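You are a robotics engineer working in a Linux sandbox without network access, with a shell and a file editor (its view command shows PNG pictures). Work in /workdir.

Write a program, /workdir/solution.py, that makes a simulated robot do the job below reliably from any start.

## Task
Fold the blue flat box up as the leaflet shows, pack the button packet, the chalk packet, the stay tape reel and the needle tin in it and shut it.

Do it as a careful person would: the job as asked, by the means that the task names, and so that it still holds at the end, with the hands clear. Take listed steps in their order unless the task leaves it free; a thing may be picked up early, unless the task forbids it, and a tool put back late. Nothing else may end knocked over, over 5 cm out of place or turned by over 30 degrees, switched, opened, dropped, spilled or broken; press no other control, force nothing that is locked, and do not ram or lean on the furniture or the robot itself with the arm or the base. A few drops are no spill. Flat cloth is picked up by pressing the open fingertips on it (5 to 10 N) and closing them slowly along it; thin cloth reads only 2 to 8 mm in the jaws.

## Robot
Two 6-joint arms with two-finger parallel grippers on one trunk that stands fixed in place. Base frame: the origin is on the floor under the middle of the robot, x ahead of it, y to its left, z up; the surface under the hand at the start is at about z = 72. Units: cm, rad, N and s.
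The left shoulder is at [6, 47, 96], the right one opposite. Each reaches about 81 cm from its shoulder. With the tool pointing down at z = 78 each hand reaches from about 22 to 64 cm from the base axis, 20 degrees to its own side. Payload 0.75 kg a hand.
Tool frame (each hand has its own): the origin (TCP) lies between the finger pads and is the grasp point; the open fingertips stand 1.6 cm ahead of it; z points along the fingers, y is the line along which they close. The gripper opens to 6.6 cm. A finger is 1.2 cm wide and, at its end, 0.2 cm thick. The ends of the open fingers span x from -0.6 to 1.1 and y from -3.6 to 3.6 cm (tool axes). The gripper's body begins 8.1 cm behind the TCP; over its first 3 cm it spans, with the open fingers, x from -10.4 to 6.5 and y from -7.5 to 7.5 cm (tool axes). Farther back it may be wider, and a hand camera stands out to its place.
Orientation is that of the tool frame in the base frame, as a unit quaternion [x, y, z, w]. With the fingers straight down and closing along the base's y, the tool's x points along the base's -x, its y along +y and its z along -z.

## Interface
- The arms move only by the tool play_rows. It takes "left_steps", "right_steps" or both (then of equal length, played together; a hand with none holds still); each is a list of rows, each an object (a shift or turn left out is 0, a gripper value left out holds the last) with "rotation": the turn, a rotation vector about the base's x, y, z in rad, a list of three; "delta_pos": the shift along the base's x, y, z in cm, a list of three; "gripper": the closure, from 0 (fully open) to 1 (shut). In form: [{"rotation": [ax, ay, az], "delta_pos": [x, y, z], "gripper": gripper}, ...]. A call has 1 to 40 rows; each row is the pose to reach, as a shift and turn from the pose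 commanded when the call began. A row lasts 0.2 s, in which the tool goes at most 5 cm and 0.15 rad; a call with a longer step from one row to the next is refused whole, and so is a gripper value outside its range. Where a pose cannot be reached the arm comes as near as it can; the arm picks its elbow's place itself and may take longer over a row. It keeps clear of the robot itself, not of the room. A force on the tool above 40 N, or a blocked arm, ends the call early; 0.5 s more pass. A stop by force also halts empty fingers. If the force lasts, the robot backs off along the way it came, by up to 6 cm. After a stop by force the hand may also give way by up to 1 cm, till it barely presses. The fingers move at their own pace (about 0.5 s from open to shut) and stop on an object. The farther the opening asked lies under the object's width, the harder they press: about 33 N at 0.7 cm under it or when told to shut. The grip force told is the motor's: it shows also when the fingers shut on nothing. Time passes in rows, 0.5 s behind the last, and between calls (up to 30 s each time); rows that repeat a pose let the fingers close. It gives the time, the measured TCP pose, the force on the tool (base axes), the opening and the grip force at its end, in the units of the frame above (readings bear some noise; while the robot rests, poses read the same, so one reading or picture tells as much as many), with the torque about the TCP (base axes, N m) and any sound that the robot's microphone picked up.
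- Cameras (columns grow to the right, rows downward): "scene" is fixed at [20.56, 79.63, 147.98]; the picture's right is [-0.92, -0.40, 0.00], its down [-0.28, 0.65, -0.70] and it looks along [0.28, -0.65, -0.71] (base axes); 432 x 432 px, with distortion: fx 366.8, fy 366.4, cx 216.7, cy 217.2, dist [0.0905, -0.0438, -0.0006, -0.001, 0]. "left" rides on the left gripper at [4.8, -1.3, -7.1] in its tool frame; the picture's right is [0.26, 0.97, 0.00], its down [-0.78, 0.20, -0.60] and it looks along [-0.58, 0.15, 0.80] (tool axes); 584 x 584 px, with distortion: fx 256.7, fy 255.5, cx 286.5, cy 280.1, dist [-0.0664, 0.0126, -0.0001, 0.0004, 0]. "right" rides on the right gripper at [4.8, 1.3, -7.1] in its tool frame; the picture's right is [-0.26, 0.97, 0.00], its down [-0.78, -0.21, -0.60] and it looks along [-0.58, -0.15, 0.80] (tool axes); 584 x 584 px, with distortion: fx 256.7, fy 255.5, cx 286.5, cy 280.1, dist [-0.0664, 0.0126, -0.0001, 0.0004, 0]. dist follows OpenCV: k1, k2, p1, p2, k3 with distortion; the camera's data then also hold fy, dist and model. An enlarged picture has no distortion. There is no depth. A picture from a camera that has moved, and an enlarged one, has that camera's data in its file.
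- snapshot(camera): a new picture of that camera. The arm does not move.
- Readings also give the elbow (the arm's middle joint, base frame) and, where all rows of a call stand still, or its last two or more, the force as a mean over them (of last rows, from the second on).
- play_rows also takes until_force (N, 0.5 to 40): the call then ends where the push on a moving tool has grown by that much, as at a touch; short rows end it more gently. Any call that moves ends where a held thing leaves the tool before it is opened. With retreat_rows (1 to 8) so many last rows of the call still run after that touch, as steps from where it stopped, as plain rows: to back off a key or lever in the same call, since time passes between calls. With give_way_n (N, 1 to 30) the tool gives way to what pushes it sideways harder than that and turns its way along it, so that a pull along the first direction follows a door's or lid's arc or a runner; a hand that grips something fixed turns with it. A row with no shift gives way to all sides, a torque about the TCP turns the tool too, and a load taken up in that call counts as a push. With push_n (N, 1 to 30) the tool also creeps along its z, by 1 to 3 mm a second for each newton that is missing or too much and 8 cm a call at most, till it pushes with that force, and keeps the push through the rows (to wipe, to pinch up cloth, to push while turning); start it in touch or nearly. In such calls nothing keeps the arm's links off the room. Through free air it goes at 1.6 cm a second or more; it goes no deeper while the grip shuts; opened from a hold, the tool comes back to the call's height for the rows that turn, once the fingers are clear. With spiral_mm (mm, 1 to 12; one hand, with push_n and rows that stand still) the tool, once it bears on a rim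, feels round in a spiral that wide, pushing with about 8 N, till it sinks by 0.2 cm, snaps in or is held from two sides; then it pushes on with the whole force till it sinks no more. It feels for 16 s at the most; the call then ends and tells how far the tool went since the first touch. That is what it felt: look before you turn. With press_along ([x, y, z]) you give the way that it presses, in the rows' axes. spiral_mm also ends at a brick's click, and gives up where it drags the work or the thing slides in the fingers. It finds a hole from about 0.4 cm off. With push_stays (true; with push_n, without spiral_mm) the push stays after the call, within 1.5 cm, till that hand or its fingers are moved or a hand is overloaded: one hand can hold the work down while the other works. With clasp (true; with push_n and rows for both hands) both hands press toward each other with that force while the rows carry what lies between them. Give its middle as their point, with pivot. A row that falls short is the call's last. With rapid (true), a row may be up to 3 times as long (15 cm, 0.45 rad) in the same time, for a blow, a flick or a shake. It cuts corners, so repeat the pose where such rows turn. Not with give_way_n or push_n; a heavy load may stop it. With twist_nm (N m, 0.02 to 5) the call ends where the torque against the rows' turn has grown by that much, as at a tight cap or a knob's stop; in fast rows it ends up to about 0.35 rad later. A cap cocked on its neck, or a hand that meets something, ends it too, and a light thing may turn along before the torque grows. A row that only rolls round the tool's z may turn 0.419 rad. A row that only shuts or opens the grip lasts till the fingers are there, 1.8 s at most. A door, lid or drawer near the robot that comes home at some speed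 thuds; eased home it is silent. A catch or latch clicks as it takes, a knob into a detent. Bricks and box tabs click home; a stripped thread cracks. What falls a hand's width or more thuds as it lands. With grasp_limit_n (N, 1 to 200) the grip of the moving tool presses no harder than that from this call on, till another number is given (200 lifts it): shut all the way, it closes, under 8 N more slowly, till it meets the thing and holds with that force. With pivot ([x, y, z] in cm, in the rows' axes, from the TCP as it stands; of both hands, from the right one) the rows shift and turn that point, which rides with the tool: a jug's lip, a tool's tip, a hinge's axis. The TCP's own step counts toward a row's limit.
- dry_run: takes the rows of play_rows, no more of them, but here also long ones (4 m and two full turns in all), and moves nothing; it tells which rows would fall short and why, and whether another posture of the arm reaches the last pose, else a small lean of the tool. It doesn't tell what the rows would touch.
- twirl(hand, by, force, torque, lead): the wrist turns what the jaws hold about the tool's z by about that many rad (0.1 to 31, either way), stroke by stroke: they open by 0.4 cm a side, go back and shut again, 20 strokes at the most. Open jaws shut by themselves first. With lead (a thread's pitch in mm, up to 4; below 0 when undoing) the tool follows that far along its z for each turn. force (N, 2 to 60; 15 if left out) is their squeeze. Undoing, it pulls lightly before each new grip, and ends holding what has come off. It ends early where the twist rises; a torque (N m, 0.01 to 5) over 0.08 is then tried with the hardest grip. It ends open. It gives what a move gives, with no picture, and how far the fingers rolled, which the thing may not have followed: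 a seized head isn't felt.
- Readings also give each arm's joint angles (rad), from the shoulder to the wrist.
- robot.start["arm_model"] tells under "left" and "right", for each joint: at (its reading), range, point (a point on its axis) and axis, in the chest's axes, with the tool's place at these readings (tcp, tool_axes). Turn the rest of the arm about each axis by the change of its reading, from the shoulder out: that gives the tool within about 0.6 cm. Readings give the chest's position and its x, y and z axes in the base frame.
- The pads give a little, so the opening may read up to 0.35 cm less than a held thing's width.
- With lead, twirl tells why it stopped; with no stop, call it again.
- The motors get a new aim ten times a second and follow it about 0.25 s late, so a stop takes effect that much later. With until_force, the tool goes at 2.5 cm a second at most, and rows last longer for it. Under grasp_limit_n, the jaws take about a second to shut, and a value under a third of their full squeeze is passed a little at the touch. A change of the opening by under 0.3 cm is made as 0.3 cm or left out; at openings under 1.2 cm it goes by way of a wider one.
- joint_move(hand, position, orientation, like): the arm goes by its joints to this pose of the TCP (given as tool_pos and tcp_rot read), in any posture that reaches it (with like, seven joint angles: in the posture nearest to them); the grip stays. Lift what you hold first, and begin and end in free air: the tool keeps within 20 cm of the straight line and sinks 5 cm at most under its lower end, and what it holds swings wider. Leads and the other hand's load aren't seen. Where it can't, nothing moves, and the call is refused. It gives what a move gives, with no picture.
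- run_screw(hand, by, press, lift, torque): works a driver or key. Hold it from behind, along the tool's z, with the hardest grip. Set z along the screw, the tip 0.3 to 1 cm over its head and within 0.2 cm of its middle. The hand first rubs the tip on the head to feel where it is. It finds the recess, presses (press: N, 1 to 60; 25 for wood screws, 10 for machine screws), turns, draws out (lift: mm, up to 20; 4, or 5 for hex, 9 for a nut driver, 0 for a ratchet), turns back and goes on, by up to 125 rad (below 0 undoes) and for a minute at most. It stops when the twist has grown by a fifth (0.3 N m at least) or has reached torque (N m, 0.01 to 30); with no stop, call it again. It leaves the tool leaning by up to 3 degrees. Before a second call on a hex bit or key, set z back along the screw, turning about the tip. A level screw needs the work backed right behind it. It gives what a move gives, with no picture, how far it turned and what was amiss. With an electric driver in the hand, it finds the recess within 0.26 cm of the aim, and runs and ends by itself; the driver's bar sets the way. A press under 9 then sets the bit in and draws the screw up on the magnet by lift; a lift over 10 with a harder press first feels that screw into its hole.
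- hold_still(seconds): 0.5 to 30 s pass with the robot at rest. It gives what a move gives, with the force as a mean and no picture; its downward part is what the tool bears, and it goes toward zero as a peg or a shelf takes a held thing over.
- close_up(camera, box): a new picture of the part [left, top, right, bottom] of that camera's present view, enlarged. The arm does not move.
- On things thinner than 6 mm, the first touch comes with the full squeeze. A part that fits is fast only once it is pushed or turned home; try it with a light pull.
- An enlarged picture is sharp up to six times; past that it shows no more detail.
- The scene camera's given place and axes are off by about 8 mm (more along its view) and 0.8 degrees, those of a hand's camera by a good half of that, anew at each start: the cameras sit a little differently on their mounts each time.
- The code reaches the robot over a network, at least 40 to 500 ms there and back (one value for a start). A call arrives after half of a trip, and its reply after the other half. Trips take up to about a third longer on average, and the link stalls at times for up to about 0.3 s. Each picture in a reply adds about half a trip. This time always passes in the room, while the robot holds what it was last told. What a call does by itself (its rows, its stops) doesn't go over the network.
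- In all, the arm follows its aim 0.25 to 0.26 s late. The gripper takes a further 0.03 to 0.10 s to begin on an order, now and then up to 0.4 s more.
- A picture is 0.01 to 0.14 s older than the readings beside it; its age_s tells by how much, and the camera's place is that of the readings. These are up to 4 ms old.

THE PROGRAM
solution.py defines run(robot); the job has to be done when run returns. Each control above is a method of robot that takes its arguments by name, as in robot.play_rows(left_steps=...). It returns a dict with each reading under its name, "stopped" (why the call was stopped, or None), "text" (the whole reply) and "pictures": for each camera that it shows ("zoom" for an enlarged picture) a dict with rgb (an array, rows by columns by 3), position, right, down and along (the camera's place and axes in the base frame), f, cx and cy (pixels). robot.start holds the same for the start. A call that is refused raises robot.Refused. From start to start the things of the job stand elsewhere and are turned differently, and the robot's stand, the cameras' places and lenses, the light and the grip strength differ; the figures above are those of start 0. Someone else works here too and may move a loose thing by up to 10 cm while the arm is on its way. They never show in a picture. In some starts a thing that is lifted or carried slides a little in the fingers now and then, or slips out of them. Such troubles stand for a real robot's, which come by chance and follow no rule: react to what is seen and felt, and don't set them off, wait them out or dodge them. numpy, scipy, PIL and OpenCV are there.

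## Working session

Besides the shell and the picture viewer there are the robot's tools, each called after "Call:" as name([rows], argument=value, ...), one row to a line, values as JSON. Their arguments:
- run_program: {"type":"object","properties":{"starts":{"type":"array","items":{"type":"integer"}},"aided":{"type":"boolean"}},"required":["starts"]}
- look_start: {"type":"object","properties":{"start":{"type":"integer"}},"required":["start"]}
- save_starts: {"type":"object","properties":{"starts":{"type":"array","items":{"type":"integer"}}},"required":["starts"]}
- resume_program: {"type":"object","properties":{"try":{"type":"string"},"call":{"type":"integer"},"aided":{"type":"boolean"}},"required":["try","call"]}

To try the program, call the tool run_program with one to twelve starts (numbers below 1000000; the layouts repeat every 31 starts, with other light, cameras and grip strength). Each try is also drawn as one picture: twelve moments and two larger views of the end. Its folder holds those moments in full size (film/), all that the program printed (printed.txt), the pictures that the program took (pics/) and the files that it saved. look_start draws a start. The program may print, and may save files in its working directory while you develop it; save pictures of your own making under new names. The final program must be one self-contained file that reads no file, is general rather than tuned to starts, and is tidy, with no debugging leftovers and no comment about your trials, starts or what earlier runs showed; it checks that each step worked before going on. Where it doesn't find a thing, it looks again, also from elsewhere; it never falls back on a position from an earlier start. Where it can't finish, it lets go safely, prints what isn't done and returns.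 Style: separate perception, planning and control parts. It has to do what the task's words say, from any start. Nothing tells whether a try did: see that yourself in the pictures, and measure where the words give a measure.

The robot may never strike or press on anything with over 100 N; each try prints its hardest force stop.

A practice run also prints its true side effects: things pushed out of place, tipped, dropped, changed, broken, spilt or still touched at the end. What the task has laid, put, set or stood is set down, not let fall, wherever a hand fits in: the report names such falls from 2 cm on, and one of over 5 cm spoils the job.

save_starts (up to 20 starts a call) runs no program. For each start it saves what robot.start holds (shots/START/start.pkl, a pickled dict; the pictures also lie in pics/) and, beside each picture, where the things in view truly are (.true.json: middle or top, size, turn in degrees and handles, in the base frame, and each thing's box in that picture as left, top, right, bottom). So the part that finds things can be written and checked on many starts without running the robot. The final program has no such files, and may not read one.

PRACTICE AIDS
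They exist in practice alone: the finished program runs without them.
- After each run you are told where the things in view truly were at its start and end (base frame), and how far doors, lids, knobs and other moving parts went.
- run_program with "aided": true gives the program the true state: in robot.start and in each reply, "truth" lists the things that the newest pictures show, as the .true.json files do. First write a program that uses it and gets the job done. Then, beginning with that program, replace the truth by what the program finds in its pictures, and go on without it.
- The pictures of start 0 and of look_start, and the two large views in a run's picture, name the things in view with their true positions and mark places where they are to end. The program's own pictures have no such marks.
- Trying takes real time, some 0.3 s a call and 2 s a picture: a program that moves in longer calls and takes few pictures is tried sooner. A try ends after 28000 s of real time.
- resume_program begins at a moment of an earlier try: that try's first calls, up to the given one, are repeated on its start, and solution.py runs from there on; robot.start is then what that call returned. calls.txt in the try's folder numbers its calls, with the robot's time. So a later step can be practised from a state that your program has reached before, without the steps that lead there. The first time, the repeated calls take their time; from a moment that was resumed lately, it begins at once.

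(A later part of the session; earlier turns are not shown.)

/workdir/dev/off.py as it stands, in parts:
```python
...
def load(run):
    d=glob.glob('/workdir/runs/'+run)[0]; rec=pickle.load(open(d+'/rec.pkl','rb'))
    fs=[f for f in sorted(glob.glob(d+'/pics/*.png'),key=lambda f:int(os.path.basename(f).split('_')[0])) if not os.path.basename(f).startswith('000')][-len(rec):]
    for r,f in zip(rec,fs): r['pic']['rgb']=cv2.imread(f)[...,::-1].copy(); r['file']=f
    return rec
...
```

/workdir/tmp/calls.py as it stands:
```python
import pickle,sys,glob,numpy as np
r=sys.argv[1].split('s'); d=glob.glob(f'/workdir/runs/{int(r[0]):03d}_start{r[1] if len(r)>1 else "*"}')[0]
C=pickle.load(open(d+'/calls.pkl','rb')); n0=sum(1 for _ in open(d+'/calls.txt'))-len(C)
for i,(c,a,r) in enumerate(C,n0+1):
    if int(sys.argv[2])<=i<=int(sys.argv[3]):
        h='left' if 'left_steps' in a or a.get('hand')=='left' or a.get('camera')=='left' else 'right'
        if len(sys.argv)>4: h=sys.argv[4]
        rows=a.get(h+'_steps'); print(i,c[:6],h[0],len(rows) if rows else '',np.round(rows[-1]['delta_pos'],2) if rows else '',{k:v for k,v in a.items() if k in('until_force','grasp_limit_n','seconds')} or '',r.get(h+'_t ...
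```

```bash
cd /workdir && ./sheet.py -r 061_start33 -s 330 -c 4 note tuck free home end
```

```text
#938 ajar l [0.4 6.3 5.8] F[-3.  5.  5.] r [ 0.1 -7.8  2.9] F[ 0. -5.  2.] T(31.6,9.0,-9) FW=89 WT=86 IW=93 BW=91 LID=51 FLAP=64 LFE=90 LBE=90 RFE=90 RBE=90
   note ['0.92', '0.35', '0.98'] (31.4,9.0,-9)[0.1,-0.3,-0] FW90? WT90/86 IW90? BW91 LID50 FLAP63 LS90 LFE90? LBE90 LLW85 RS90 RFE90? RBE89 RLW86
#945 meet l [0.5 6.  5.9] F[-2.  2.  2.] r [ 0.5 -3.9 14. ] F[-2. -8. -1.] T(31.5,8.7,-9) WT=86 BW=90 LID=50 FLAP=64 LS=89 LBE=90 LLW=86 RS=89 RBE=90 RLW=86
#947 meet l [0.4 6.  5.8] F[-1.  2.  1.] r [-0.1 -5.9  9.3] F[ 2.  7. -0.] T(31.5,8.7,-9) FW=89 WT=86 IW=93 BW=90 LID=66 FLAP=65 LFE=90 LBE=90 RBE=90 RLW=87
#949 tuck l [0.4 6.  5.8] F[-1.  1.  2.] r [-0.3 -5.4  8.6] F[ 2.  7. -2.] T(31.5,9.0,-9) FW=89 WT=86 IW=93 BW=90 LID=69 FLAP=74 LFE=90 LBE=90 RBE=90 RLW=87
#951 tuck l [0.5 6.1 5.8] F[-2.  3.  4.] r [-0.  -4.1  8.9] F[ 1.  1. -0.] T(31.6,9.2,-9) FW=89 WT=86 IW=93 BW=87 LID=70 FLAP=111 LFE=90 LBE=90 RBE=90 RLW=87
   ! 952 play_rows stopped in row 5 (right hand): the held thing left the tool; the commanded pose is now the measured one []
#954 tuck l [0.6 6.3 5.7] F[-1.  1.  1.] r [ 0.1 -4.7  7.3] F[-0. -1.  3.] T(31.7,9.2,-9) FW=89 WT=86 IW=93 BW=86 LID=80 FLAP=106 LFE=90 LBE=89 RBE=89 RLW=87
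#956 free l [0.6 6.3 5.7] F[-0.  1.  1.] r [ 0.  -6.4  5.9] F[-1. -3.  3.] T(31.6,8.8,-9) FW=89 WT=86 IW=93 BW=88 LID=85 FLAP=92 LFE=90 LBE=89 RBE=89 RLW=87
#958 free l [0.6 6.3 5.7] F[1. 1. 1.] r [ 0.  -6.6  6. ] F[-2. -6.  2.] T(31.6,8.8,-9) FW=89 WT=86 IW=93 BW=86 LID=84 FLAP=92 LFE=90 LBE=89 RBE=89 RLW=87
   note ['0.22'] (31.4,9.0,-9)[0.2,-0.2,-0] FW90 WT90/86 IW90/93 BW91/86 LID50/84 FLAP63/92 LS90? LFE90 LBE90 LLW85? RS90? RFE90? RBE89 RLW86
#961 home l [0.6 6.3 5.7] F[-0.  1. -0.] r [ 0.1 -6.5  3.9] F[-1. -2.  4.] T(31.6,8.9,-9) FW=89 WT=86 IW=93 BW=87 LID=93 FLAP=87 LFE=90 LBE=89 RBE=89 RLW=88
#968 pressed l [0.6 6.2 5.8] F[-0. -0. -0.] r [ 0.1 -6.5  3.3] F[-1. -0.  9.] T(31.7,9.0,-9) FW=89 WT=86 IW=93 BW=88 LID=95 FLAP=84 LFE=90 LBE=89 RBE=90 RLW=88
#975 rightoff l [ 0.6  9.1 18. ] F[ 1. -1. -1.] r [ 0.3 -8.2 17. ] F[ 0.  0. -3.] T(31.7,9.0,-9) FW=89 WT=86 IW=93 BW=88 LID=95 FLAP=84 LFE=90 LBE=89 RBE=89 RLW=88
#979 end l [-10.4  41.8  29.9] F[ 1. -1. -0.] r [  4.  -51.   29.9] F[ 1.  1. -0.] T(31.7,9.0,-9) 
end #53 clock 2034.8 real 197

/workdir/runs/061_start33 11
```

View /workdir/tmp/s.png

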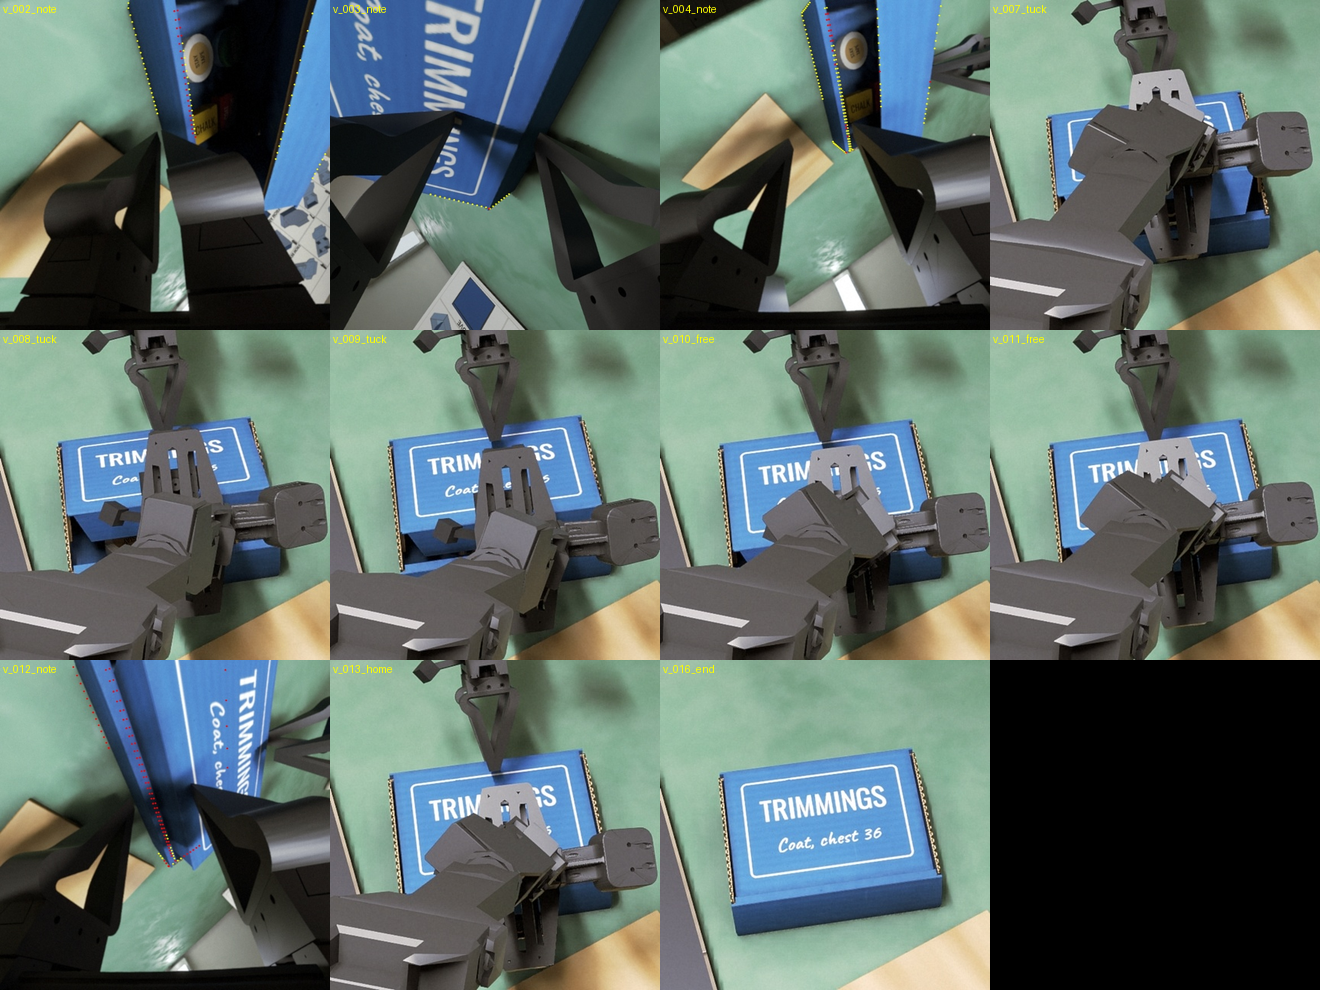

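```bash
cd /workdir && nproc && head -30 runs/060_start33/calls.txt && python3 - <<'E'
import pickle,collections
C=pickle.load(open('/workdir/runs/060_start33/calls.pkl','rb'))
T=collections.Counter();N=collections.Counter();t=0;rows=0;hold=0
for c,a,r in C:
    k=r.get('clock',t); T[c]+=k-t; N[c]+=1; t=k
    if c=='play_rows': rows+=len(a.get('left_steps') or a.get('right_steps'))
    if c=='hold_still': hold+=a['seconds']
print({k:(N[k],round(T[k])) for k in T},rows*.2,hold)
E
cat runs/060_start47/log.txt | cut -c1-230
```

```text
2
1 2.0 s joint_move
2 4.1 s joint_move
3 4.4 s snapshot
4 4.9 s snapshot
5 7.8 s joint_move
6 8.1 s snapshot
7 10.8 s joint_move
8 11.1 s snapshot
9 14.0 s joint_move
10 14.3 s snapshot
11 17.1 s joint_move
12 17.3 s snapshot
13 20.0 s joint_move
14 20.3 s snapshot
15 23.2 s joint_move
16 23.5 s snapshot
17 26.6 s joint_move
18 26.9 s snapshot
19 29.8 s joint_move
20 30.1 s close_up
21 33.1 s hold_still
22 35.2 s joint_move
23 35.5 s snapshot
24 37.8 s play_rows
25 39.1 s play_rows
26 40.3 s play_rows
27 41.5 s play_rows
28 42.7 s play_rows
29 43.9 s play_rows
30 49.7 s play_rows
{'joint_move': (146, 398), 'snapshot': (144, 0), 'close_up': (19, 0), 'hold_still': (63, 528), 'play_rows': (602, 1083)} 462.40000000000003 338.5
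(39.1,12.2,-19)[-1.6,-0.8,-1] 
m00 #21 pry LS e(1, 0.34) v2:0.99 (39.4,12.1,-19)[-1.5,-0.8,-1] 
m01 #44 pry LS e(1, 0.31) v2:0.98 (39.3,12.2,-19)[-1.5,-0.7,-1] 
m02 #65 pry LS e(1, 0.33) v2:0.99 (39.2,12.4,-19)[-1.5,-0.7,-1] 
m03 #87 pry LS e(1, 0.34) v2:0.98 (39.0,12.5,-19)[-1.5,-0.7,-1] LS3
m04 #110 pry LS e(1, 0.36) v2:0.99 (38.3,13.0,-20)[-1.5,-0.7,-1] LS14
   ! 150 play_rows stopped in row 2 (left hand): the held thing left the tool; the commanded pose is now the measured one []
m05 #135 pry LS e(1, 0.38) v2:0.99 (38.4,12.9,-20)[-1.5,-0.7,-1] LS33
m06 #159 drag >(37,18,-20) e(0, 0.98) v2:0.97 (36.4,17.8,-21)[-1.4,-0.7,-1] LS34
m07 #179 pry RS e(0, 0.47) v2:0.97 (36.1,17.7,-22)[-1.5,-0.7,-1] LS33 RS3
m08 #207 pry LS e(0, 0.35) v2:0.96 (37.8,17.2,-20)[-1.4,-0.7,-1] LS45 RS3
   ! 239 play_rows stopped in row 3 (left hand): the force on the tool passed its limit at 41 N (the readings are from after the stop); the commanded pose is now the measured one []
m09 #230 pinch LS e(5, 0.25) MISHAP:play/lead v2:0.96 (41.3,16.0,-17)[-1.5,-0.8,-0] LS61 RS3
m10 #248 pinch >(40,38,-113) e(3, 1.0) v2:0.98 (39.3,37.0,-112)[-1.1,-0.7,-1] LS61 RS3
m11 #264 pinch LS e(1, 0.92) v2:0.96 (39.1,37.3,-112)[-1.1,-0.7,-1] LS84 RS3
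m12 #283 pry RS e(1, 0.99) v2:0.99 (39.0,37.5,-112)[-1.2,-0.7,-1] LS84 RS12
m13 #311 pry RS e(1, 0.99) v2:0.97 (39.2,38.5,-114)[-1.1,-0.7,-1] LS85 RS21
   ! 354 play_rows stopped in row 2 (left hand): the held thing left the tool; the commanded pose is now the measured one []
m14 #335 pry RS e(1, 0.99) v2:0.94 (39.1,38.6,-114)[-1.1,-0.6,-1] LS85 RS38
m15 #363 pinch RS e(0, 0.94) v2:0.95 (38.9,39.0,-114)[-1.1,-0.7,-1] LS84 RS84
m16 #383 pinch LFE e(1, 0.99) v2:0.94 (40.4,38.9,-107)[-1.1,-0.7,-1] LS81 LFE81 RS85
m17 #406 pinch RFE e(0, 0.69) v2:0.90 (41.5,38.5,-111)[-1.1,-0.7,-1] LS81 LFE80 RS85 RFE85
m18 #429 pinch >(38,37,-103) e(1, 0.99) v2:0.88 (38.0,36.9,-102)[-1.1,-0.7,-1] LS81 LFE82 RS86 RFE86
m19 #447 pinch LBE e(0, 0.43) v2:0.93 (37.8,37.6,-103)[-1.2,-0.7,-1] LS81 LFE82 LBE88 RS85 RFE86
m20 #469 pinch RBE e(1, 0.47) v2:0.91 (37.1,37.2,-101)[-1.1,-0.7,-1] LS82? LFE81 LBE87 RS85 RFE88 RBE87
m21 #492 pinch >(34,52,-157) e(1, 0.48) v2:0.92 (34.0,52.3,-157)[-0.9,-0.7,-0] LS81 LFE80 LBE88 RS86 RFE85? RBE87
m22 #510 pinch FW e(1, 0.44) v2:0.88 (34.1,52.0,-156)[-0.9,-0.7,-1] FW53 LS79 LFE84 LBE90/87 RS82 RFE86 RBE90/86
m23 #536 pinch WT e(1, 0.92) v2:0.89 (34.2,51.6,-156)[-0.9,-0.6,-0] FW50/45 WT47/52 LS80 LFE89 LBE88 RS82 RFE89 RBE88
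   ! 579 play_rows stopped in row 2 (left hand): the force on the tool passed its limit at 51 N (the readings are from after the stop); the commanded pose is now the measured one []
m24 #557 roll IW e(1, 0.72) MISHAP:play/roll v2:0.91 (33.9,51.4,-155)[-0.9,-0.7,-1] FW46 WT46/58 IW17/2 LS86 LFE88 LBE88 RS85 RFE88 RBE88
m25 #588 roll IW e(1, 0.72) v2:0.78 (33.5,51.1,-156)[-0.8,-0.7,-0] FW90 WT90/70 IW90/108 LS90 LFE90 LBE87 RS90 RFE90 RBE87
m26 #622 press WT e(1, 1.0) v2:0.86 (33.5,51.1,-155)[-0.9,-0.7,-1] FW90 WT90/70 IW90/108 LS90 LFE90 LBE89 RS90 RFE90 RBE88
m27 #640 squeeze IW e(1, 1.0) v2:0.86 (33.9,51.5,-155)[-0.9,-0.6,-1] FW90 WT90/70 IW90/108 LS90 LFE90 LBE88 RS90 RFE90 RBE88
m28 #655 press WT e(1, 1.0) v2:0.86 (34.0,51.5,-155)[-1.0,-0.6,-1] FW90 WT90/70 IW90/108 LS90 LFE90 LBE89 RS90 RFE90 RBE88?
m29 #671 squeeze IW e(1, 1.0) v2:0.86 (34.0,51.5,-155)[-0.9,-0.6,-0] FW90 WT90/70 IW90/108 LS90 LFE90 LBE88 RS90 RFE90 RBE87
m30 #686 press WT e(1, 1.0) v2:0.81 (33.9,51.5,-154)[-0.9,-0.6,-1] FW90 WT90/70 IW90/108 LS90 LFE90 LBE91/87 RS90 RFE90 RBE89?
m31 #700 pry LLW e(0, 0.88) v2:0.73 (33.5,51.6,-155)[-0.8,-0.7,-1] FW90 WT90/70 IW90/106 LS90 LFE90 LBE87 LLW3? RS90? RFE90 RBE86
m32 #724 pry LLW e(0, 0.91) v2:0.74 (33.4,51.6,-155)[-0.8,-0.6,-1] FW90 WT90/70 IW90/105 LS90 LFE90 LBE87 LLW4? RS90? RFE90 RBE86
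   unsure 2 0.58 {'LLW': (33, 6, 60)}
m33 #746 pry LLW e(0, 0.93) v4:0.84 (32.8,51.5,-156)[-0.9,-0.6,-1] FW90? WT90? IW90? LS90/87 LFE90/86 LBE88 RS90/87 RFE90? RBE87
   unsure 2 0.46 {'LLW': (9, 8, 40)}
m34 #773 pry LLW e(0, 0.96) v4:0.73 (32.5,51.4,-157)[-0.8,-0.5,-1] FW90? WT90? IW90/61 LS90/86 LFE90? LBE88 RS90/86 RFE90? RBE87
   unsure 2 0.42 {'LLW': (0, 10, 49)}
   unsure 4 0.52 {'LLW': (-2, 32, 104)}
m35 #803 pry LLW e(0, 0.95) v5:0.80 (32.2,51.5,-158)[-0.9,-0.6,-1] FW90? WT90? IW90/61 FLAP-3/0 LS90/86 LFE90? LBE87 RS90/86 RFE90? RBE87
   unsure 2 0.43 {'LLW': (0, 10, 49)}
m36 #831 pry LLW e(0, 0.92) v4:0.79 (32.0,51.6,-158)[-0.9,-0.6,-1] FW90? WT90? IW90/61 FLAP-3/0 LS90/86 LFE90? LBE88 RS90/86 RFE90? RBE87
   unsure 2 0.49 {'LLW': (0, 10, 40)}
m37 #856 pry LLW e(0, 0.91) v4:0.82 (31.6,51.6,-159)[-0.9,-0.6,-1] FW90? WT90? IW90/61 FLAP-3/0 LS90/86 LFE90? LBE88 RS90/86 RFE90? RBE87
m38 #884 pry LLW e(0, 0.9) v2:0.74 (31.5,51.5,-159)[-0.9,-0.5,-1] FW90? WT90? IW90/61 LS90/86 LFE90/86 LBE87 RS90? RFE90? RBE87
m39 #908 pry LLW  v2:0.74 (31.5,51.5,-159)[-0.9,-0.5,-1] FW90? WT90? IW90/61 LS90/86 LFE90/86 LBE87 RS90? RFE90? RBE87
TROUBLE the left lid wing would not go where it should
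end #908 clock 1435.7 real 1627
```

```bash
cd /workdir && python3 tmp/calls.py 60s47 557 655 left | grep -v 'snaps\|joint_\|close' | cut -c1-150; grep -n 'roll\|press \|squeeze\|heard' runs/060_start33/log.txt runs/05[6-9]*/log.txt | cut -c1-200
```

```text
557 hold_s l   {'seconds': 0.5} [38.04, 53.48, 91.23] [-4.8, -0.9, -0.9] 6.59 0.2 
560 play_r l 4 [-0.1   0.55 -1.78] {'grasp_limit_n': 200} [29.9, 59.49, 83.49] [0.2, -0.4, 1.8] 2.02 0.0 
561 play_r l 2 [-0.06 -0.04 -0.38]  [29.43, 59.53, 82.93] [-1.8, -0.2, 1.5] 2.02 0.1 
562 play_r l 2 [ 0.41 -0.08  0.18]  [29.63, 59.38, 82.91] [-0.7, 0.7, -0.1] 2.02 0.0 
563 play_r l 4 [ 0.04  0.44 -2.18]  [30.13, 59.82, 80.9] [-0.1, -0.4, 1.6] 2.02 0.0 
564 play_r l 3 [-0.46 -0.01 -0.07]  [29.87, 59.93, 80.72] [3.6, 1.6, 1.0] 0.19 33.4 
565 play_r l 15 [ 2.27 -6.29 -1.67]  [31.54, 53.86, 79.22] [-3.9, 1.3, 2.1] 0.19 33.3 
566 play_r l 2 [ 0.    0.   -0.25]  [31.61, 53.84, 79.07] [-4.0, 1.2, 3.4] 0.19 33.3 
567 play_r l 2 [ 0.    0.01 -0.25]  [31.63, 53.81, 79.02] [-4.6, 0.5, 6.1] 0.19 32.9 
568 play_r l 2 [ 0.    0.   -0.25]  [31.63, 53.84, 78.87] [-3.5, 0.3, 8.8] 0.19 33.1 
569 play_r l 2 [-0.5   0.01 -0.2 ]  [31.62, 53.83, 78.85] [-0.6, 2.4, 8.9] 0.19 32.5 
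570 play_r l 6 [ 0.7  -0.57 -1.3 ]  [31.73, 53.25, 77.4] [-4.4, 2.3, 10.3] 1.62 1.1 
571 play_r l 7 [0.62 0.   0.26]  [32.65, 53.09, 76.96] [2.1, -1.6, 0.3] 2.29 0.9 
572 play_r l 7 [-0.24  0.31  1.09]  [32.58, 53.3, 78.12] [4.8, 0.6, -1.0] 2.29 0.9 
573 play_r l 7 [0.22 0.15 0.43]  [32.91, 53.48, 78.61] [3.8, 0.8, -0.5] 2.27 0.0 
574 play_r l 8 [-0.55  0.99 -0.2 ]  [32.37, 54.33, 78.51] [3.5, 0.1, 0.7] 0.0 25.4 
575 play_r l 7 [-0.32 -0.12 -0.27]  [31.48, 54.37, 78.3] [-3.4, -1.3, 3.3] 0.0 25.8 
576 play_r l 9 [0.07 0.94 0.33]  [31.76, 55.09, 78.31] [0.5, -0.6, -1.3] 2.56 0.1 
577 play_r l 10 [-0.75  1.49  0.45]  [31.23, 56.74, 78.88] [4.0, 1.5, -0.4] 5.42 0.7 
578 play_r l 5 [-0.1  -0.15 -1.69]  [31.3, 57.03, 78.07] [-5.0, 1.1, 26.4] 4.54 3.8 
579 play_r l 5 [-0.04 -0.5  -2.22]  [31.14, 57.31, 78.13] [-2.7, 0.2, 4.1] 4.6 0.2 stopped in row 2 (left hand): the force on the too
580 play_r l 2 [-0.37  0.16  0.06]  [30.94, 57.26, 78.13] [-0.7, 0.3, 3.1] 4.6 0.4 
581 play_r l 1 [-0.  0.  0.] {'grasp_limit_n': 200} [30.86, 57.25, 78.17] [-2.0, -0.2, 0.3] 6.59 0.4 
582 play_r l 2 [ 0.21 -0.48  3.98]  [30.6, 56.74, 81.65] [-1.5, -0.2, -2.7] 6.59 0.1 
583 play_r l 5 [ 0.53 -0.11  4.61] {'grasp_limit_n': 200} [31.28, 56.62, 86.16] [-0.5, -0.7, -2.6] 6.59 0.0 
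588 hold_s l   {'seconds': 0.5} [30.43, 56.86, 90.02] [-1.7, -2.6, 1.1] 6.59 0.1 
591 play_r l 4 [-0.05  0.71 -1.79] {'grasp_limit_n': 200} [29.87, 58.28, 83.03] [1.1, 0.2, 3.1] 1.97 0.0 
592 play_r l 2 [-0.23  0.29 -0.37]  [29.33, 58.56, 82.45] [-2.4, -1.4, 1.1] 1.97 0.1 
593 play_r l 2 [0.31 0.01 0.21]  [29.32, 58.57, 82.47] [-2.7, -1.3, -0.6] 1.97 0.1 
594 play_r l 4 [-0.02  0.79 -2.06]  [29.92, 59.26, 80.84] [0.9, -1.4, 2.2] 1.97 0.0 
595 play_r l 3 [-0.62  0.09 -0.33]  [29.61, 59.51, 80.52] [2.6, -0.2, 3.4] 0.19 32.8 
596 play_r l 5 [ 0.93 -3.18 -0.04]  [29.63, 56.6, 80.33] [-3.6, 0.3, 2.8] 0.19 33.2 
597 play_r l 5 [ 2.23 -3.16 -1.27]  [31.91, 53.61, 78.96] [-3.9, 2.3, 4.5] 0.19 32.8 
598 play_r l 2 [ 0.    0.   -0.25]  [31.92, 53.62, 78.89] [-4.9, 0.9, 6.7] 0.19 33.0 
599 play_r l 2 [ 0.    0.   -0.25]  [31.92, 53.62, 78.81] [-4.2, 1.0, 9.7] 0.19 33.0 
600 play_r l 2 [-0.58  0.13 -0.12]  [31.91, 53.62, 78.77] [-1.3, 2.4, 8.4] 0.19 33.5 
601 play_r l 2 [-0.22  0.33 -0.19]  [31.85, 53.75, 78.67] [-0.4, 1.0, 8.4] 0.19 32.5 
602 play_r l 6 [ 0.19 -0.69 -1.11]  [31.78, 53.33, 77.44] [0.9, 2.6, 8.9] 1.68 0.8 
603 play_r l 7 [ 0.29 -0.28  0.23]  [31.87, 53.13, 77.54] [3.1, 0.2, 7.4] 2.18 4.1 
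604 play_r l 7 [0.25 0.07 0.51]  [31.98, 53.27, 77.98] [-2.8, 1.0, 12.8] 2.18 4.1 
605 play_r l 7 [ 0.53 -0.03  0.57]  [33.0, 52.88, 78.67] [-0.1, 1.2, 10.5] 2.39 0.3 
606 play_r l 8 [-0.93  1.38 -0.26]  [32.48, 53.88, 78.51] [4.2, -2.4, 8.6] 0.0 25.7 
607 play_r l 7 [-0.72  0.14 -0.27]  [31.72, 54.35, 78.25] [0.6, -1.8, 11.8] 0.0 25.8 
608 play_r l 9 [-0.47  0.76  0.38]  [31.2, 54.98, 78.38] [2.7, -1.1, 8.4] 2.58 0.1 
609 play_r l 10 [-0.49  1.39  0.39]  [30.61, 56.21, 78.67] [4.1, -1.5, 3.4] 5.42 0.1 
610 play_r l 5 [ 0.21  0.18 -1.48]  [30.86, 56.6, 77.46] [0.7, -2.3, 11.3] 4.43 0.1 
611 play_r l 5 [ 0.09 -0.27 -1.61]  [30.73, 56.4, 75.79] [2.6, 0.0, 3.4] 3.42 2.2 
612 play_r l 5 [ 0.2  -0.03 -1.06]  [30.44, 56.4, 74.54] [-4.1, -1.3, 3.4] 2.62 2.9 
613 play_r l 3 [0.17 0.69 0.08]  [30.51, 56.93, 74.49] [-2.8, -1.8, 3.9] 0.84 29.7 
614 play_r l 3 [0.1  0.16 0.13]  [30.6, 56.97, 74.47] [-2.1, -1.8, 0.0] 0.82 29.1 
615 play_r l 3 [0.01 0.12 0.15]  [30.82, 57.1, 74.48] [1.9, 0.2, -2.6] 2.62 0.0 
616 play_r l 3 [ 0.05 -0.19  5.51]  [30.46, 56.92, 79.72] [0.3, -0.9, -2.9] 2.62 0.2 
617 play_r l 6 [ 0.48 -0.18  6.26] {'grasp_limit_n': 200} [30.93, 57.02, 85.85] [-1.1, 1.2, -3.4] 6.59 0.1 
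622 hold_s l   {'seconds': 0.5} [38.14, 49.05, 89.6] [-3.6, 0.0, 0.7] 6.59 0.0 
625 play_r l 4 [ 0.09  0.1  -3.51] {'grasp_limit_n': 200} [30.29, 56.15, 79.72] [2.3, 0.3, 2.4] 1.47 0.1 
626 play_r l 2 [-0.05 -0.08 -0.39]  [29.75, 55.98, 79.09] [-3.4, -0.5, 1.2] 1.47 0.0 
627 play_r l 2 [0.49 0.09 0.24]  [30.06, 56.09, 79.22] [-3.7, -1.2, -0.2] 1.47 0.1 
628 play_r l 2 [ 0.17  0.01 -0.59]  [30.32, 56.12, 78.82] [-4.3, -1.2, 5.4] 1.49 0.5 
629 play_r l 2 [-0.    0.01 -0.25]  [30.34, 56.13, 78.8] [-7.0, -0.9, 18.5] 1.49 0.9 
630 play_r l 2 [-0.83 -0.06 -0.04]  [30.33, 56.12, 78.81] [1.1, -1.4, 12.2] 1.49 0.5 
631 play_r l 2 [-0.26 -0.38 -0.32]  [30.32, 56.13, 78.82] [0.3, 0.8, 15.9] 1.49 0.9 
632 play_r l 2 [-0.25  0.   -0.22]  [30.33, 56.13, 78.8] [-1.2, 2.1, 25.8] 1.49 1.0 
633 play_r l 2 [0.91 0.88 0.95]  [30.32, 56.13, 78.8] [-0.4, -3.6, 6.3] 1.49 0.3 
634 play_r l 2 [ 0.03 -0.07  2.01]  [29.81, 56.11, 80.32] [-0.3, -1.0, -3.8] 1.47 0.1 
635 play_r l 4 [ 0.56 -0.1   2.03] {'grasp_limit_n': 200} [30.34, 56.26, 82.41] [-0.6, 0.1, -2.9] 6.59 0.0 
640 hold_s l   {'seconds': 0.5} [39.93, 56.65, 88.0] [-3.9, -1.4, -0.6] 6.59 0.0 
643 play_r l 3 [ 0.08  0.29 -1.12] {'grasp_limit_n': 200} [30.52, 56.84, 80.19] [1.4, -0.4, 2.0] 5.0 0.0 
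644 play_r l 2 [-0.28 -0.07 -0.46]  [30.17, 56.72, 79.69] [1.0, 0.1, 2.5] 5.0 0.1 
645 play_r l 7 [-0.01  0.22 -5.17]  [29.62, 56.75, 74.24] [-1.2, -1.7, 2.4] 5.0 0.0 
646 play_r l 3 [0.58 0.1  0.38]  [29.84, 56.78, 74.3] [-1.3, -1.4, 0.0] 0.82 33.0 
647 play_r l 3 [0.36 0.07 0.32]  [30.07, 56.93, 74.54] [-0.6, 0.2, -3.1] 0.82 33.2 
648 play_r l 3 [ 0.13 -0.08  0.08]  [30.27, 56.96, 74.69] [-1.8, 1.0, -2.9] 2.6 0.1 
649 play_r l 3 [ 0.07 -0.21  5.51]  [30.36, 56.63, 79.98] [-1.5, -1.0, -2.6] 2.6 0.1 
650 play_r l 4 [0.01 0.05 2.36] {'grasp_limit_n': 200} [30.42, 56.62, 82.39] [-0.8, 0.3, -3.7] 6.59 0.0 
655 hold_s l   {'seconds': 0.5} [37.66, 48.75, 89.63] [-3.7, -0.2, 0.1] 6.59 0.0 
runs/060_start33/log.txt:27:m19 #436 roll IW e(1, 0.7) v2:0.91 (45.3,52.2,158)[0.4,-0.4,-0] FW90 WT90/77 IW90/102 LS90 LFE90 LBE87 RS90 RFE90 RBE86
runs/060_start33/log.txt:28:   ! 477 play_rows  ['heard: click, click']
runs/060_start33/log.txt:29:m20 #472 press WT e(0, 1.0) v2:0.90 (45.1,52.2,159)[0.5,-0.4,-1] FW90 WT90 IW90 LS90 LFE90 LBE89 RS90 RFE90 RBE88/85
runs/056_start13/log.txt:5:m15 #371 roll IW e(1, 0.71) v2:0.81 (32.3,42.6,-166)[0.4,-0.2,-1] FW90 WT90/78 IW90/101 LS90 LFE90 LBE92 RS90 RFE90 RBE88
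runs/056_start13/log.txt:6:   ! 413 play_rows  ['heard: click, click']
runs/056_start13/log.txt:7:m16 #406 press WT e(1, 1.0) v2:0.84 (32.2,42.7,-166)[0.4,-0.4,-0] FW90 WT90 IW90 LS90 LFE90 LBE92 RS90 RFE90 RBE89
```

```bash
cd /workdir && python3 tmp/calls.py 60s33 444 482 left | grep -v 'snaps\|joint_\|close' | cut -c1-130; python3 tmp/calls.py 60s47 655 698 left | grep -v 'snaps\|joint_\|close' | cut -c1-130; ls runs/060_start47/pics | sed -n '1,400p' | tr '\n' ' ' | cut -c1-2500
```

```text
444 play_r l 9 [-1.76 -3.22 -2.3 ]  [46.25, 54.82, 78.2] [-2.5, 1.1, 3.9] 0.2 25.0 
445 play_r l 2 [-0.    0.   -0.25]  [46.27, 54.83, 78.05] [-2.6, 0.9, 3.7] 0.2 25.0 
446 play_r l 2 [ 0.    0.   -0.25]  [46.34, 54.84, 77.96] [-3.6, 0.2, 5.9] 0.2 25.1 
447 play_r l 2 [ 0.   -0.   -0.25]  [46.39, 54.84, 77.86] [-5.2, 1.1, 8.3] 0.2 24.9 
448 play_r l 2 [-0.99  0.79 -0.53]  [46.3, 54.91, 77.76] [2.6, -0.7, 7.4] 0.2 25.5 
449 play_r l 2 [ 0.28 -0.5  -0.29]  [46.25, 54.88, 77.7] [0.6, 0.8, 11.5] 0.23 25.1 
450 play_r l 6 [-0.02 -0.61 -1.14]  [45.94, 54.44, 76.3] [-0.8, 0.4, 11.6] 1.68 1.9 
451 play_r l 7 [ 0.48 -0.55  0.67]  [46.19, 53.88, 76.08] [2.5, -0.9, 1.2] 2.05 0.9 
452 play_r l 7 [0.7  0.12 1.74]  [46.48, 53.69, 77.42] [-0.4, 0.0, -1.1] 2.35 1.0 
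453 play_r l 7 [0.97 0.96 1.02]  [47.64, 54.69, 79.05] [-4.4, -1.5, 3.3] 2.33 0.3 
454 play_r l 8 [ 0.23  1.03 -0.75]  [47.95, 55.4, 78.25] [-4.3, -2.1, 3.9] 0.0 19.8 
455 play_r l 7 [-0.67 -0.52 -0.2 ]  [47.37, 55.28, 77.58] [3.5, 0.3, 0.7] 0.0 19.5 
456 play_r l 9 [0.37 0.76 0.87]  [47.37, 55.67, 78.23] [-0.5, 0.5, -0.3] 2.58 0.1 
457 play_r l 10 [0.98 1.77 0.42]  [48.5, 57.4, 79.19] [-4.8, -1.7, 3.3] 5.4 0.1 
458 play_r l 5 [ 0.01  0.22 -2.06]  [48.79, 57.62, 77.64] [-4.6, -2.1, 6.9] 4.4 0.4 
459 play_r l 5 [-0.22  0.06 -1.85]  [48.58, 57.85, 75.7] [-0.9, -2.0, 5.6] 3.5 0.7 
460 play_r l 5 [-0.01 -0.16 -1.04]  [48.63, 57.94, 74.71] [1.8, 0.0, 4.1] 2.55 2.8 
461 play_r l 3 [ 0.24  0.51 -0.16]  [48.73, 58.07, 74.66] [-4.4, -2.5, 10.2] 2.05 19.6 
462 play_r l 4 [ 0.35  0.75 -0.03]  [49.17, 58.68, 74.64] [-5.1, -2.6, 10.6] 1.3 23.1 
463 play_r l 4 [-0.41 -0.39 -0.14]  [49.09, 58.62, 74.4] [1.9, 0.0, 8.9] 0.88 24.9 
464 play_r l 3 [-0.22 -0.17  0.15]  [48.56, 58.49, 74.45] [-2.3, -0.3, 3.5] 0.82 25.6 
465 play_r l 3 [ 0.31 -0.04  0.1 ]  [48.41, 58.47, 74.16] [-4.6, -0.4, 1.8] 2.62 0.0 
466 play_r l 3 [ 0.09 -0.05  5.52]  [48.26, 58.36, 78.55] [-1.0, 0.1, -3.3] 2.62 0.1 
467 play_r l 6 [ 0.25 -0.    7.64] {'grasp_limit_n': 200} [48.8, 58.42, 86.32] [1.8, 0.3, -2.6] 6.6 0.0 
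472 hold_s l   {'seconds': 0.5} [50.21, 47.81, 89.4] [-4.9, 0.5, -0.4] 6.6 0.2 
475 play_r l 4 [ 0.35  0.3  -2.97] {'grasp_limit_n': 200} [48.65, 58.78, 79.78] [0.8, 0.3, 2.5] 1.52 0.1 
476 play_r l 2 [-0.18 -0.02 -0.5 ]  [48.41, 58.75, 79.36] [0.9, -0.5, 1.9] 1.52 0.2 
477 play_r l 2 [ 0.06  0.02 -0.78]  [48.22, 58.67, 78.66] [-6.8, -2.2, 7.6] 1.48 0.1 
478 play_r l 2 [-1.13 -0.45 -0.7 ]  [48.06, 58.53, 78.66] [2.5, 1.0, 8.8] 1.55 0.8 
479 play_r l 2 [ 0.16  0.17 -0.09]  [48.09, 58.53, 78.65] [1.9, -0.3, 11.7] 1.52 0.1 
480 play_r l 2 [-0.31 -0.42 -0.82]  [48.08, 58.53, 78.52] [-1.3, -0.3, 19.0] 1.52 0.1 
481 play_r l 2 [-0.44 -0.1  -0.44]  [48.09, 58.52, 78.5] [1.1, 0.8, 23.6] 1.5 0.1 
482 play_r l 2 [1.56 0.7  2.35]  [48.12, 58.58, 78.55] [2.8, 0.4, 4.8] 1.5 0.1 
655 hold_s l   {'seconds': 0.5} [37.66, 48.75, 89.63] [-3.7, -0.2, 0.1] 6.59 0.0 
658 play_r l 4 [ 0.07  0.24 -3.5 ] {'grasp_limit_n': 200} [30.79, 56.51, 79.69] [1.9, 1.3, 1.7] 1.51 0.0 
659 play_r l 2 [-0.23 -0.05 -0.36]  [30.55, 56.45, 79.25] [1.1, 0.4, 2.1] 1.51 0.1 
660 play_r l 2 [-0.    0.04 -0.62]  [30.49, 56.46, 78.8] [-2.7, -2.8, 14.5] 1.47 0.0 
661 play_r l 2 [-0.32 -0.41 -0.04]  [30.45, 56.43, 78.82] [1.7, 1.6, 9.5] 1.55 1.7 
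662 play_r l 2 [-0.26  0.04 -0.35]  [30.48, 56.45, 78.8] [0.3, 0.2, 18.9] 1.49 0.0 
663 play_r l 2 [-0.14 -0.04 -0.14]  [30.48, 56.44, 78.8] [0.7, 0.4, 23.0] 1.49 0.1 
664 play_r l 2 [1.16 0.51 0.92]  [30.47, 56.43, 78.8] [0.4, -0.9, 2.6] 1.49 0.1 
665 play_r l 1 [ 0.04 -0.07  2.  ]  [30.11, 56.24, 80.41] [0.0, 0.3, -2.8] 1.51 0.1 
666 play_r l 3 [0.42 0.08 1.94] {'grasp_limit_n': 200} [30.73, 56.45, 82.37] [-1.4, -1.4, -4.2] 6.59 0.0 
671 hold_s l   {'seconds': 0.5} [40.25, 57.04, 88.04] [-4.7, -1.1, -1.2] 6.59 0.1 
674 play_r l 3 [ 0.    0.37 -1.16] {'grasp_limit_n': 200} [30.82, 57.3, 80.12] [0.5, -0.1, 1.2] 5.0 0.1 
675 play_r l 2 [-0.22 -0.13 -0.39]  [30.55, 57.22, 79.75] [0.3, -0.1, 2.3] 5.0 0.1 
676 play_r l 7 [-0.02  0.12 -5.23]  [30.28, 57.37, 74.49] [-0.2, 0.7, 1.7] 5.0 0.1 
677 play_r l 3 [ 0.29 -0.12  0.13]  [30.45, 57.36, 74.43] [0.4, 0.8, 2.6] 0.82 33.0 
678 play_r l 3 [ 0.12 -0.11  0.19]  [30.46, 57.25, 74.44] [-0.7, 1.6, -1.2] 0.82 33.4 
679 play_r l 3 [ 0.11 -0.    0.18]  [30.35, 57.07, 74.48] [0.1, 1.6, -3.0] 2.6 0.0 
680 play_r l 3 [ 0.15 -0.16  5.51]  [30.31, 56.68, 79.73] [-1.0, 0.3, -2.9] 2.6 0.0 
681 play_r l 4 [0.22 0.16 2.63] {'grasp_limit_n': 200} [30.49, 56.64, 82.37] [-1.1, -1.4, -2.9] 6.59 0.0 
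686 hold_s l   {'seconds': 0.5} [38.12, 49.17, 89.57] [-4.7, 0.9, -0.3] 6.59 0.1 
689 play_r l 4 [ 0.11  0.19 -3.5 ] {'grasp_limit_n': 200} [30.86, 56.53, 79.63] [0.8, 0.2, 2.2] 1.47 0.1 
690 play_r l 2 [-0.27  0.   -0.3 ]  [30.46, 56.6, 79.33] [0.2, 0.5, 2.1] 1.47 0.1 
691 play_r l 2 [ 0.12 -0.05 -0.7 ]  [30.42, 56.59, 78.81] [-2.4, 1.1, 9.5] 1.45 0.0 
692 play_r l 2 [-0.89 -0.05 -0.48]  [30.43, 56.6, 78.81] [-1.3, -1.6, 21.8] 1.45 0.1 
693 play_r l 2 [0.72 0.08 0.74]  [30.4, 56.58, 78.82] [0.4, -0.4, 3.9] 1.49 0.7 
694 play_r l 1 [ 0.04 -0.06  2.  ]  [29.74, 56.31, 80.37] [-0.6, -0.2, -2.8] 1.47 0.1 
695 play_r l 4 [0.72 0.17 1.98] {'grasp_limit_n': 200} [30.38, 56.42, 82.24] [-0.7, 0.3, -3.1] 6.57 0.0 
000_left.json 000_left.png 000_right.json 000_right.png 000_scene.json 000_scene.png 003_scene.json 003_scene.png 004_left.json 004_left.png 006_left.json 006_left.png 009_left.json 009_left.png 011_left.json 011_left.png 014_left.json 014_left.png 016_left.json 016_left.png 019_left.json 019_left.png 021_left.json 021_left.png 024_zoom.json 024_zoom.png 028_left.json 028_left.png 050_left.json 050_left.png 052_left.json 052_left.png 056_left.json 056_left.png 075_left.json 075_left.png 078_left.json 078_left.png 081_left.json 081_left.png 102_left.json 102_left.png 104_left.json 104_left.png 108_left.json 108_left.png 129_left.json 129_left.png 131_left.json 131_left.png 135_left.json 135_left.png 158_left.json 158_left.png 160_left.json 160_left.png 163_left.json 163_left.png 185_left.json 185_left.png 187_left.json 187_left.png 191_left.json 191_left.png 207_left.json 207_left.png 209_left.json 209_left.png 212_left.json 212_left.png 237_left.json 237_left.png 240_left.json 240_left.png 244_left.json 244_left.png 262_left.json 262_left.png 265_left.json 265_left.png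 268_left.json 268_left.png 282_left.json 282_left.png 284_left.json 284_left.png 288_left.json 288_left.png 300_left.json 300_left.png 302_left.json 302_left.png 305_left.json 305_left.png 320_left.json 320_left.png 322_left.json 322_left.png 325_left.json 325_left.png 349_left.json 349_left.png 352_left.json 352_left.png 355_left.json 355_left.png 375_left.json 375_left.png 377_left.json 377_left.png 380_left.json 380_left.png 404_left.json 404_left.png 406_left.json 406_left.png 410_left.json 410_left.png 426_left.json 426_left.png 428_left.json 428_left.png 431_left.json 431_left.png 450_left.json 450_left.png 452_left.json 452_left.png 456_left.json 456_left.png 475_left.json 475_left.png 477_left.json 477_left.png 480_left.json 480_left.png 493_left.json 493_left.png 496_left.json 496_left.png 499_left.json 499_left.png 517_left.json 517_left.png 519_left.json 519_left.png 522_left.json 522_left.png 541_left.json 541_left.png 543_left.json 543_left.png 546_left.json 546_left.png 559_left.json 559_left.png 561_left.json 561_left.png 565_left.json 565_left.png 586_left.json 586_left.png 588_left.json 588_left.png 592_left.json 592_left.png 608_left.json 608_left.png 610_left.json 610_left.png 613_left.json 613_left.png 640_left.json 640_left.png 642_left.json 642_left.png 645_left.json 645_left.png 675_left.json 675_left.png 677_left.json 677_left.png 680_left.json 680_left.png 694_left.j
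```

```bash
cd /workdir && ls runs/060_start33/pics | grep png | awk -F_ '$1>480 && $1<540' | tr '\n' ' '; ./sheet.py -q -r 060_start47 -s 500 -c 3 -g 0.7 640_l 642_l 645_l 675_l 677_l 680_l
```

```text
482_left.png 484_left.png 487_left.png 519_left.png 521_left.png 525_left.png 537_left.png 539_left.png /workdir/runs/060_start47 6
```

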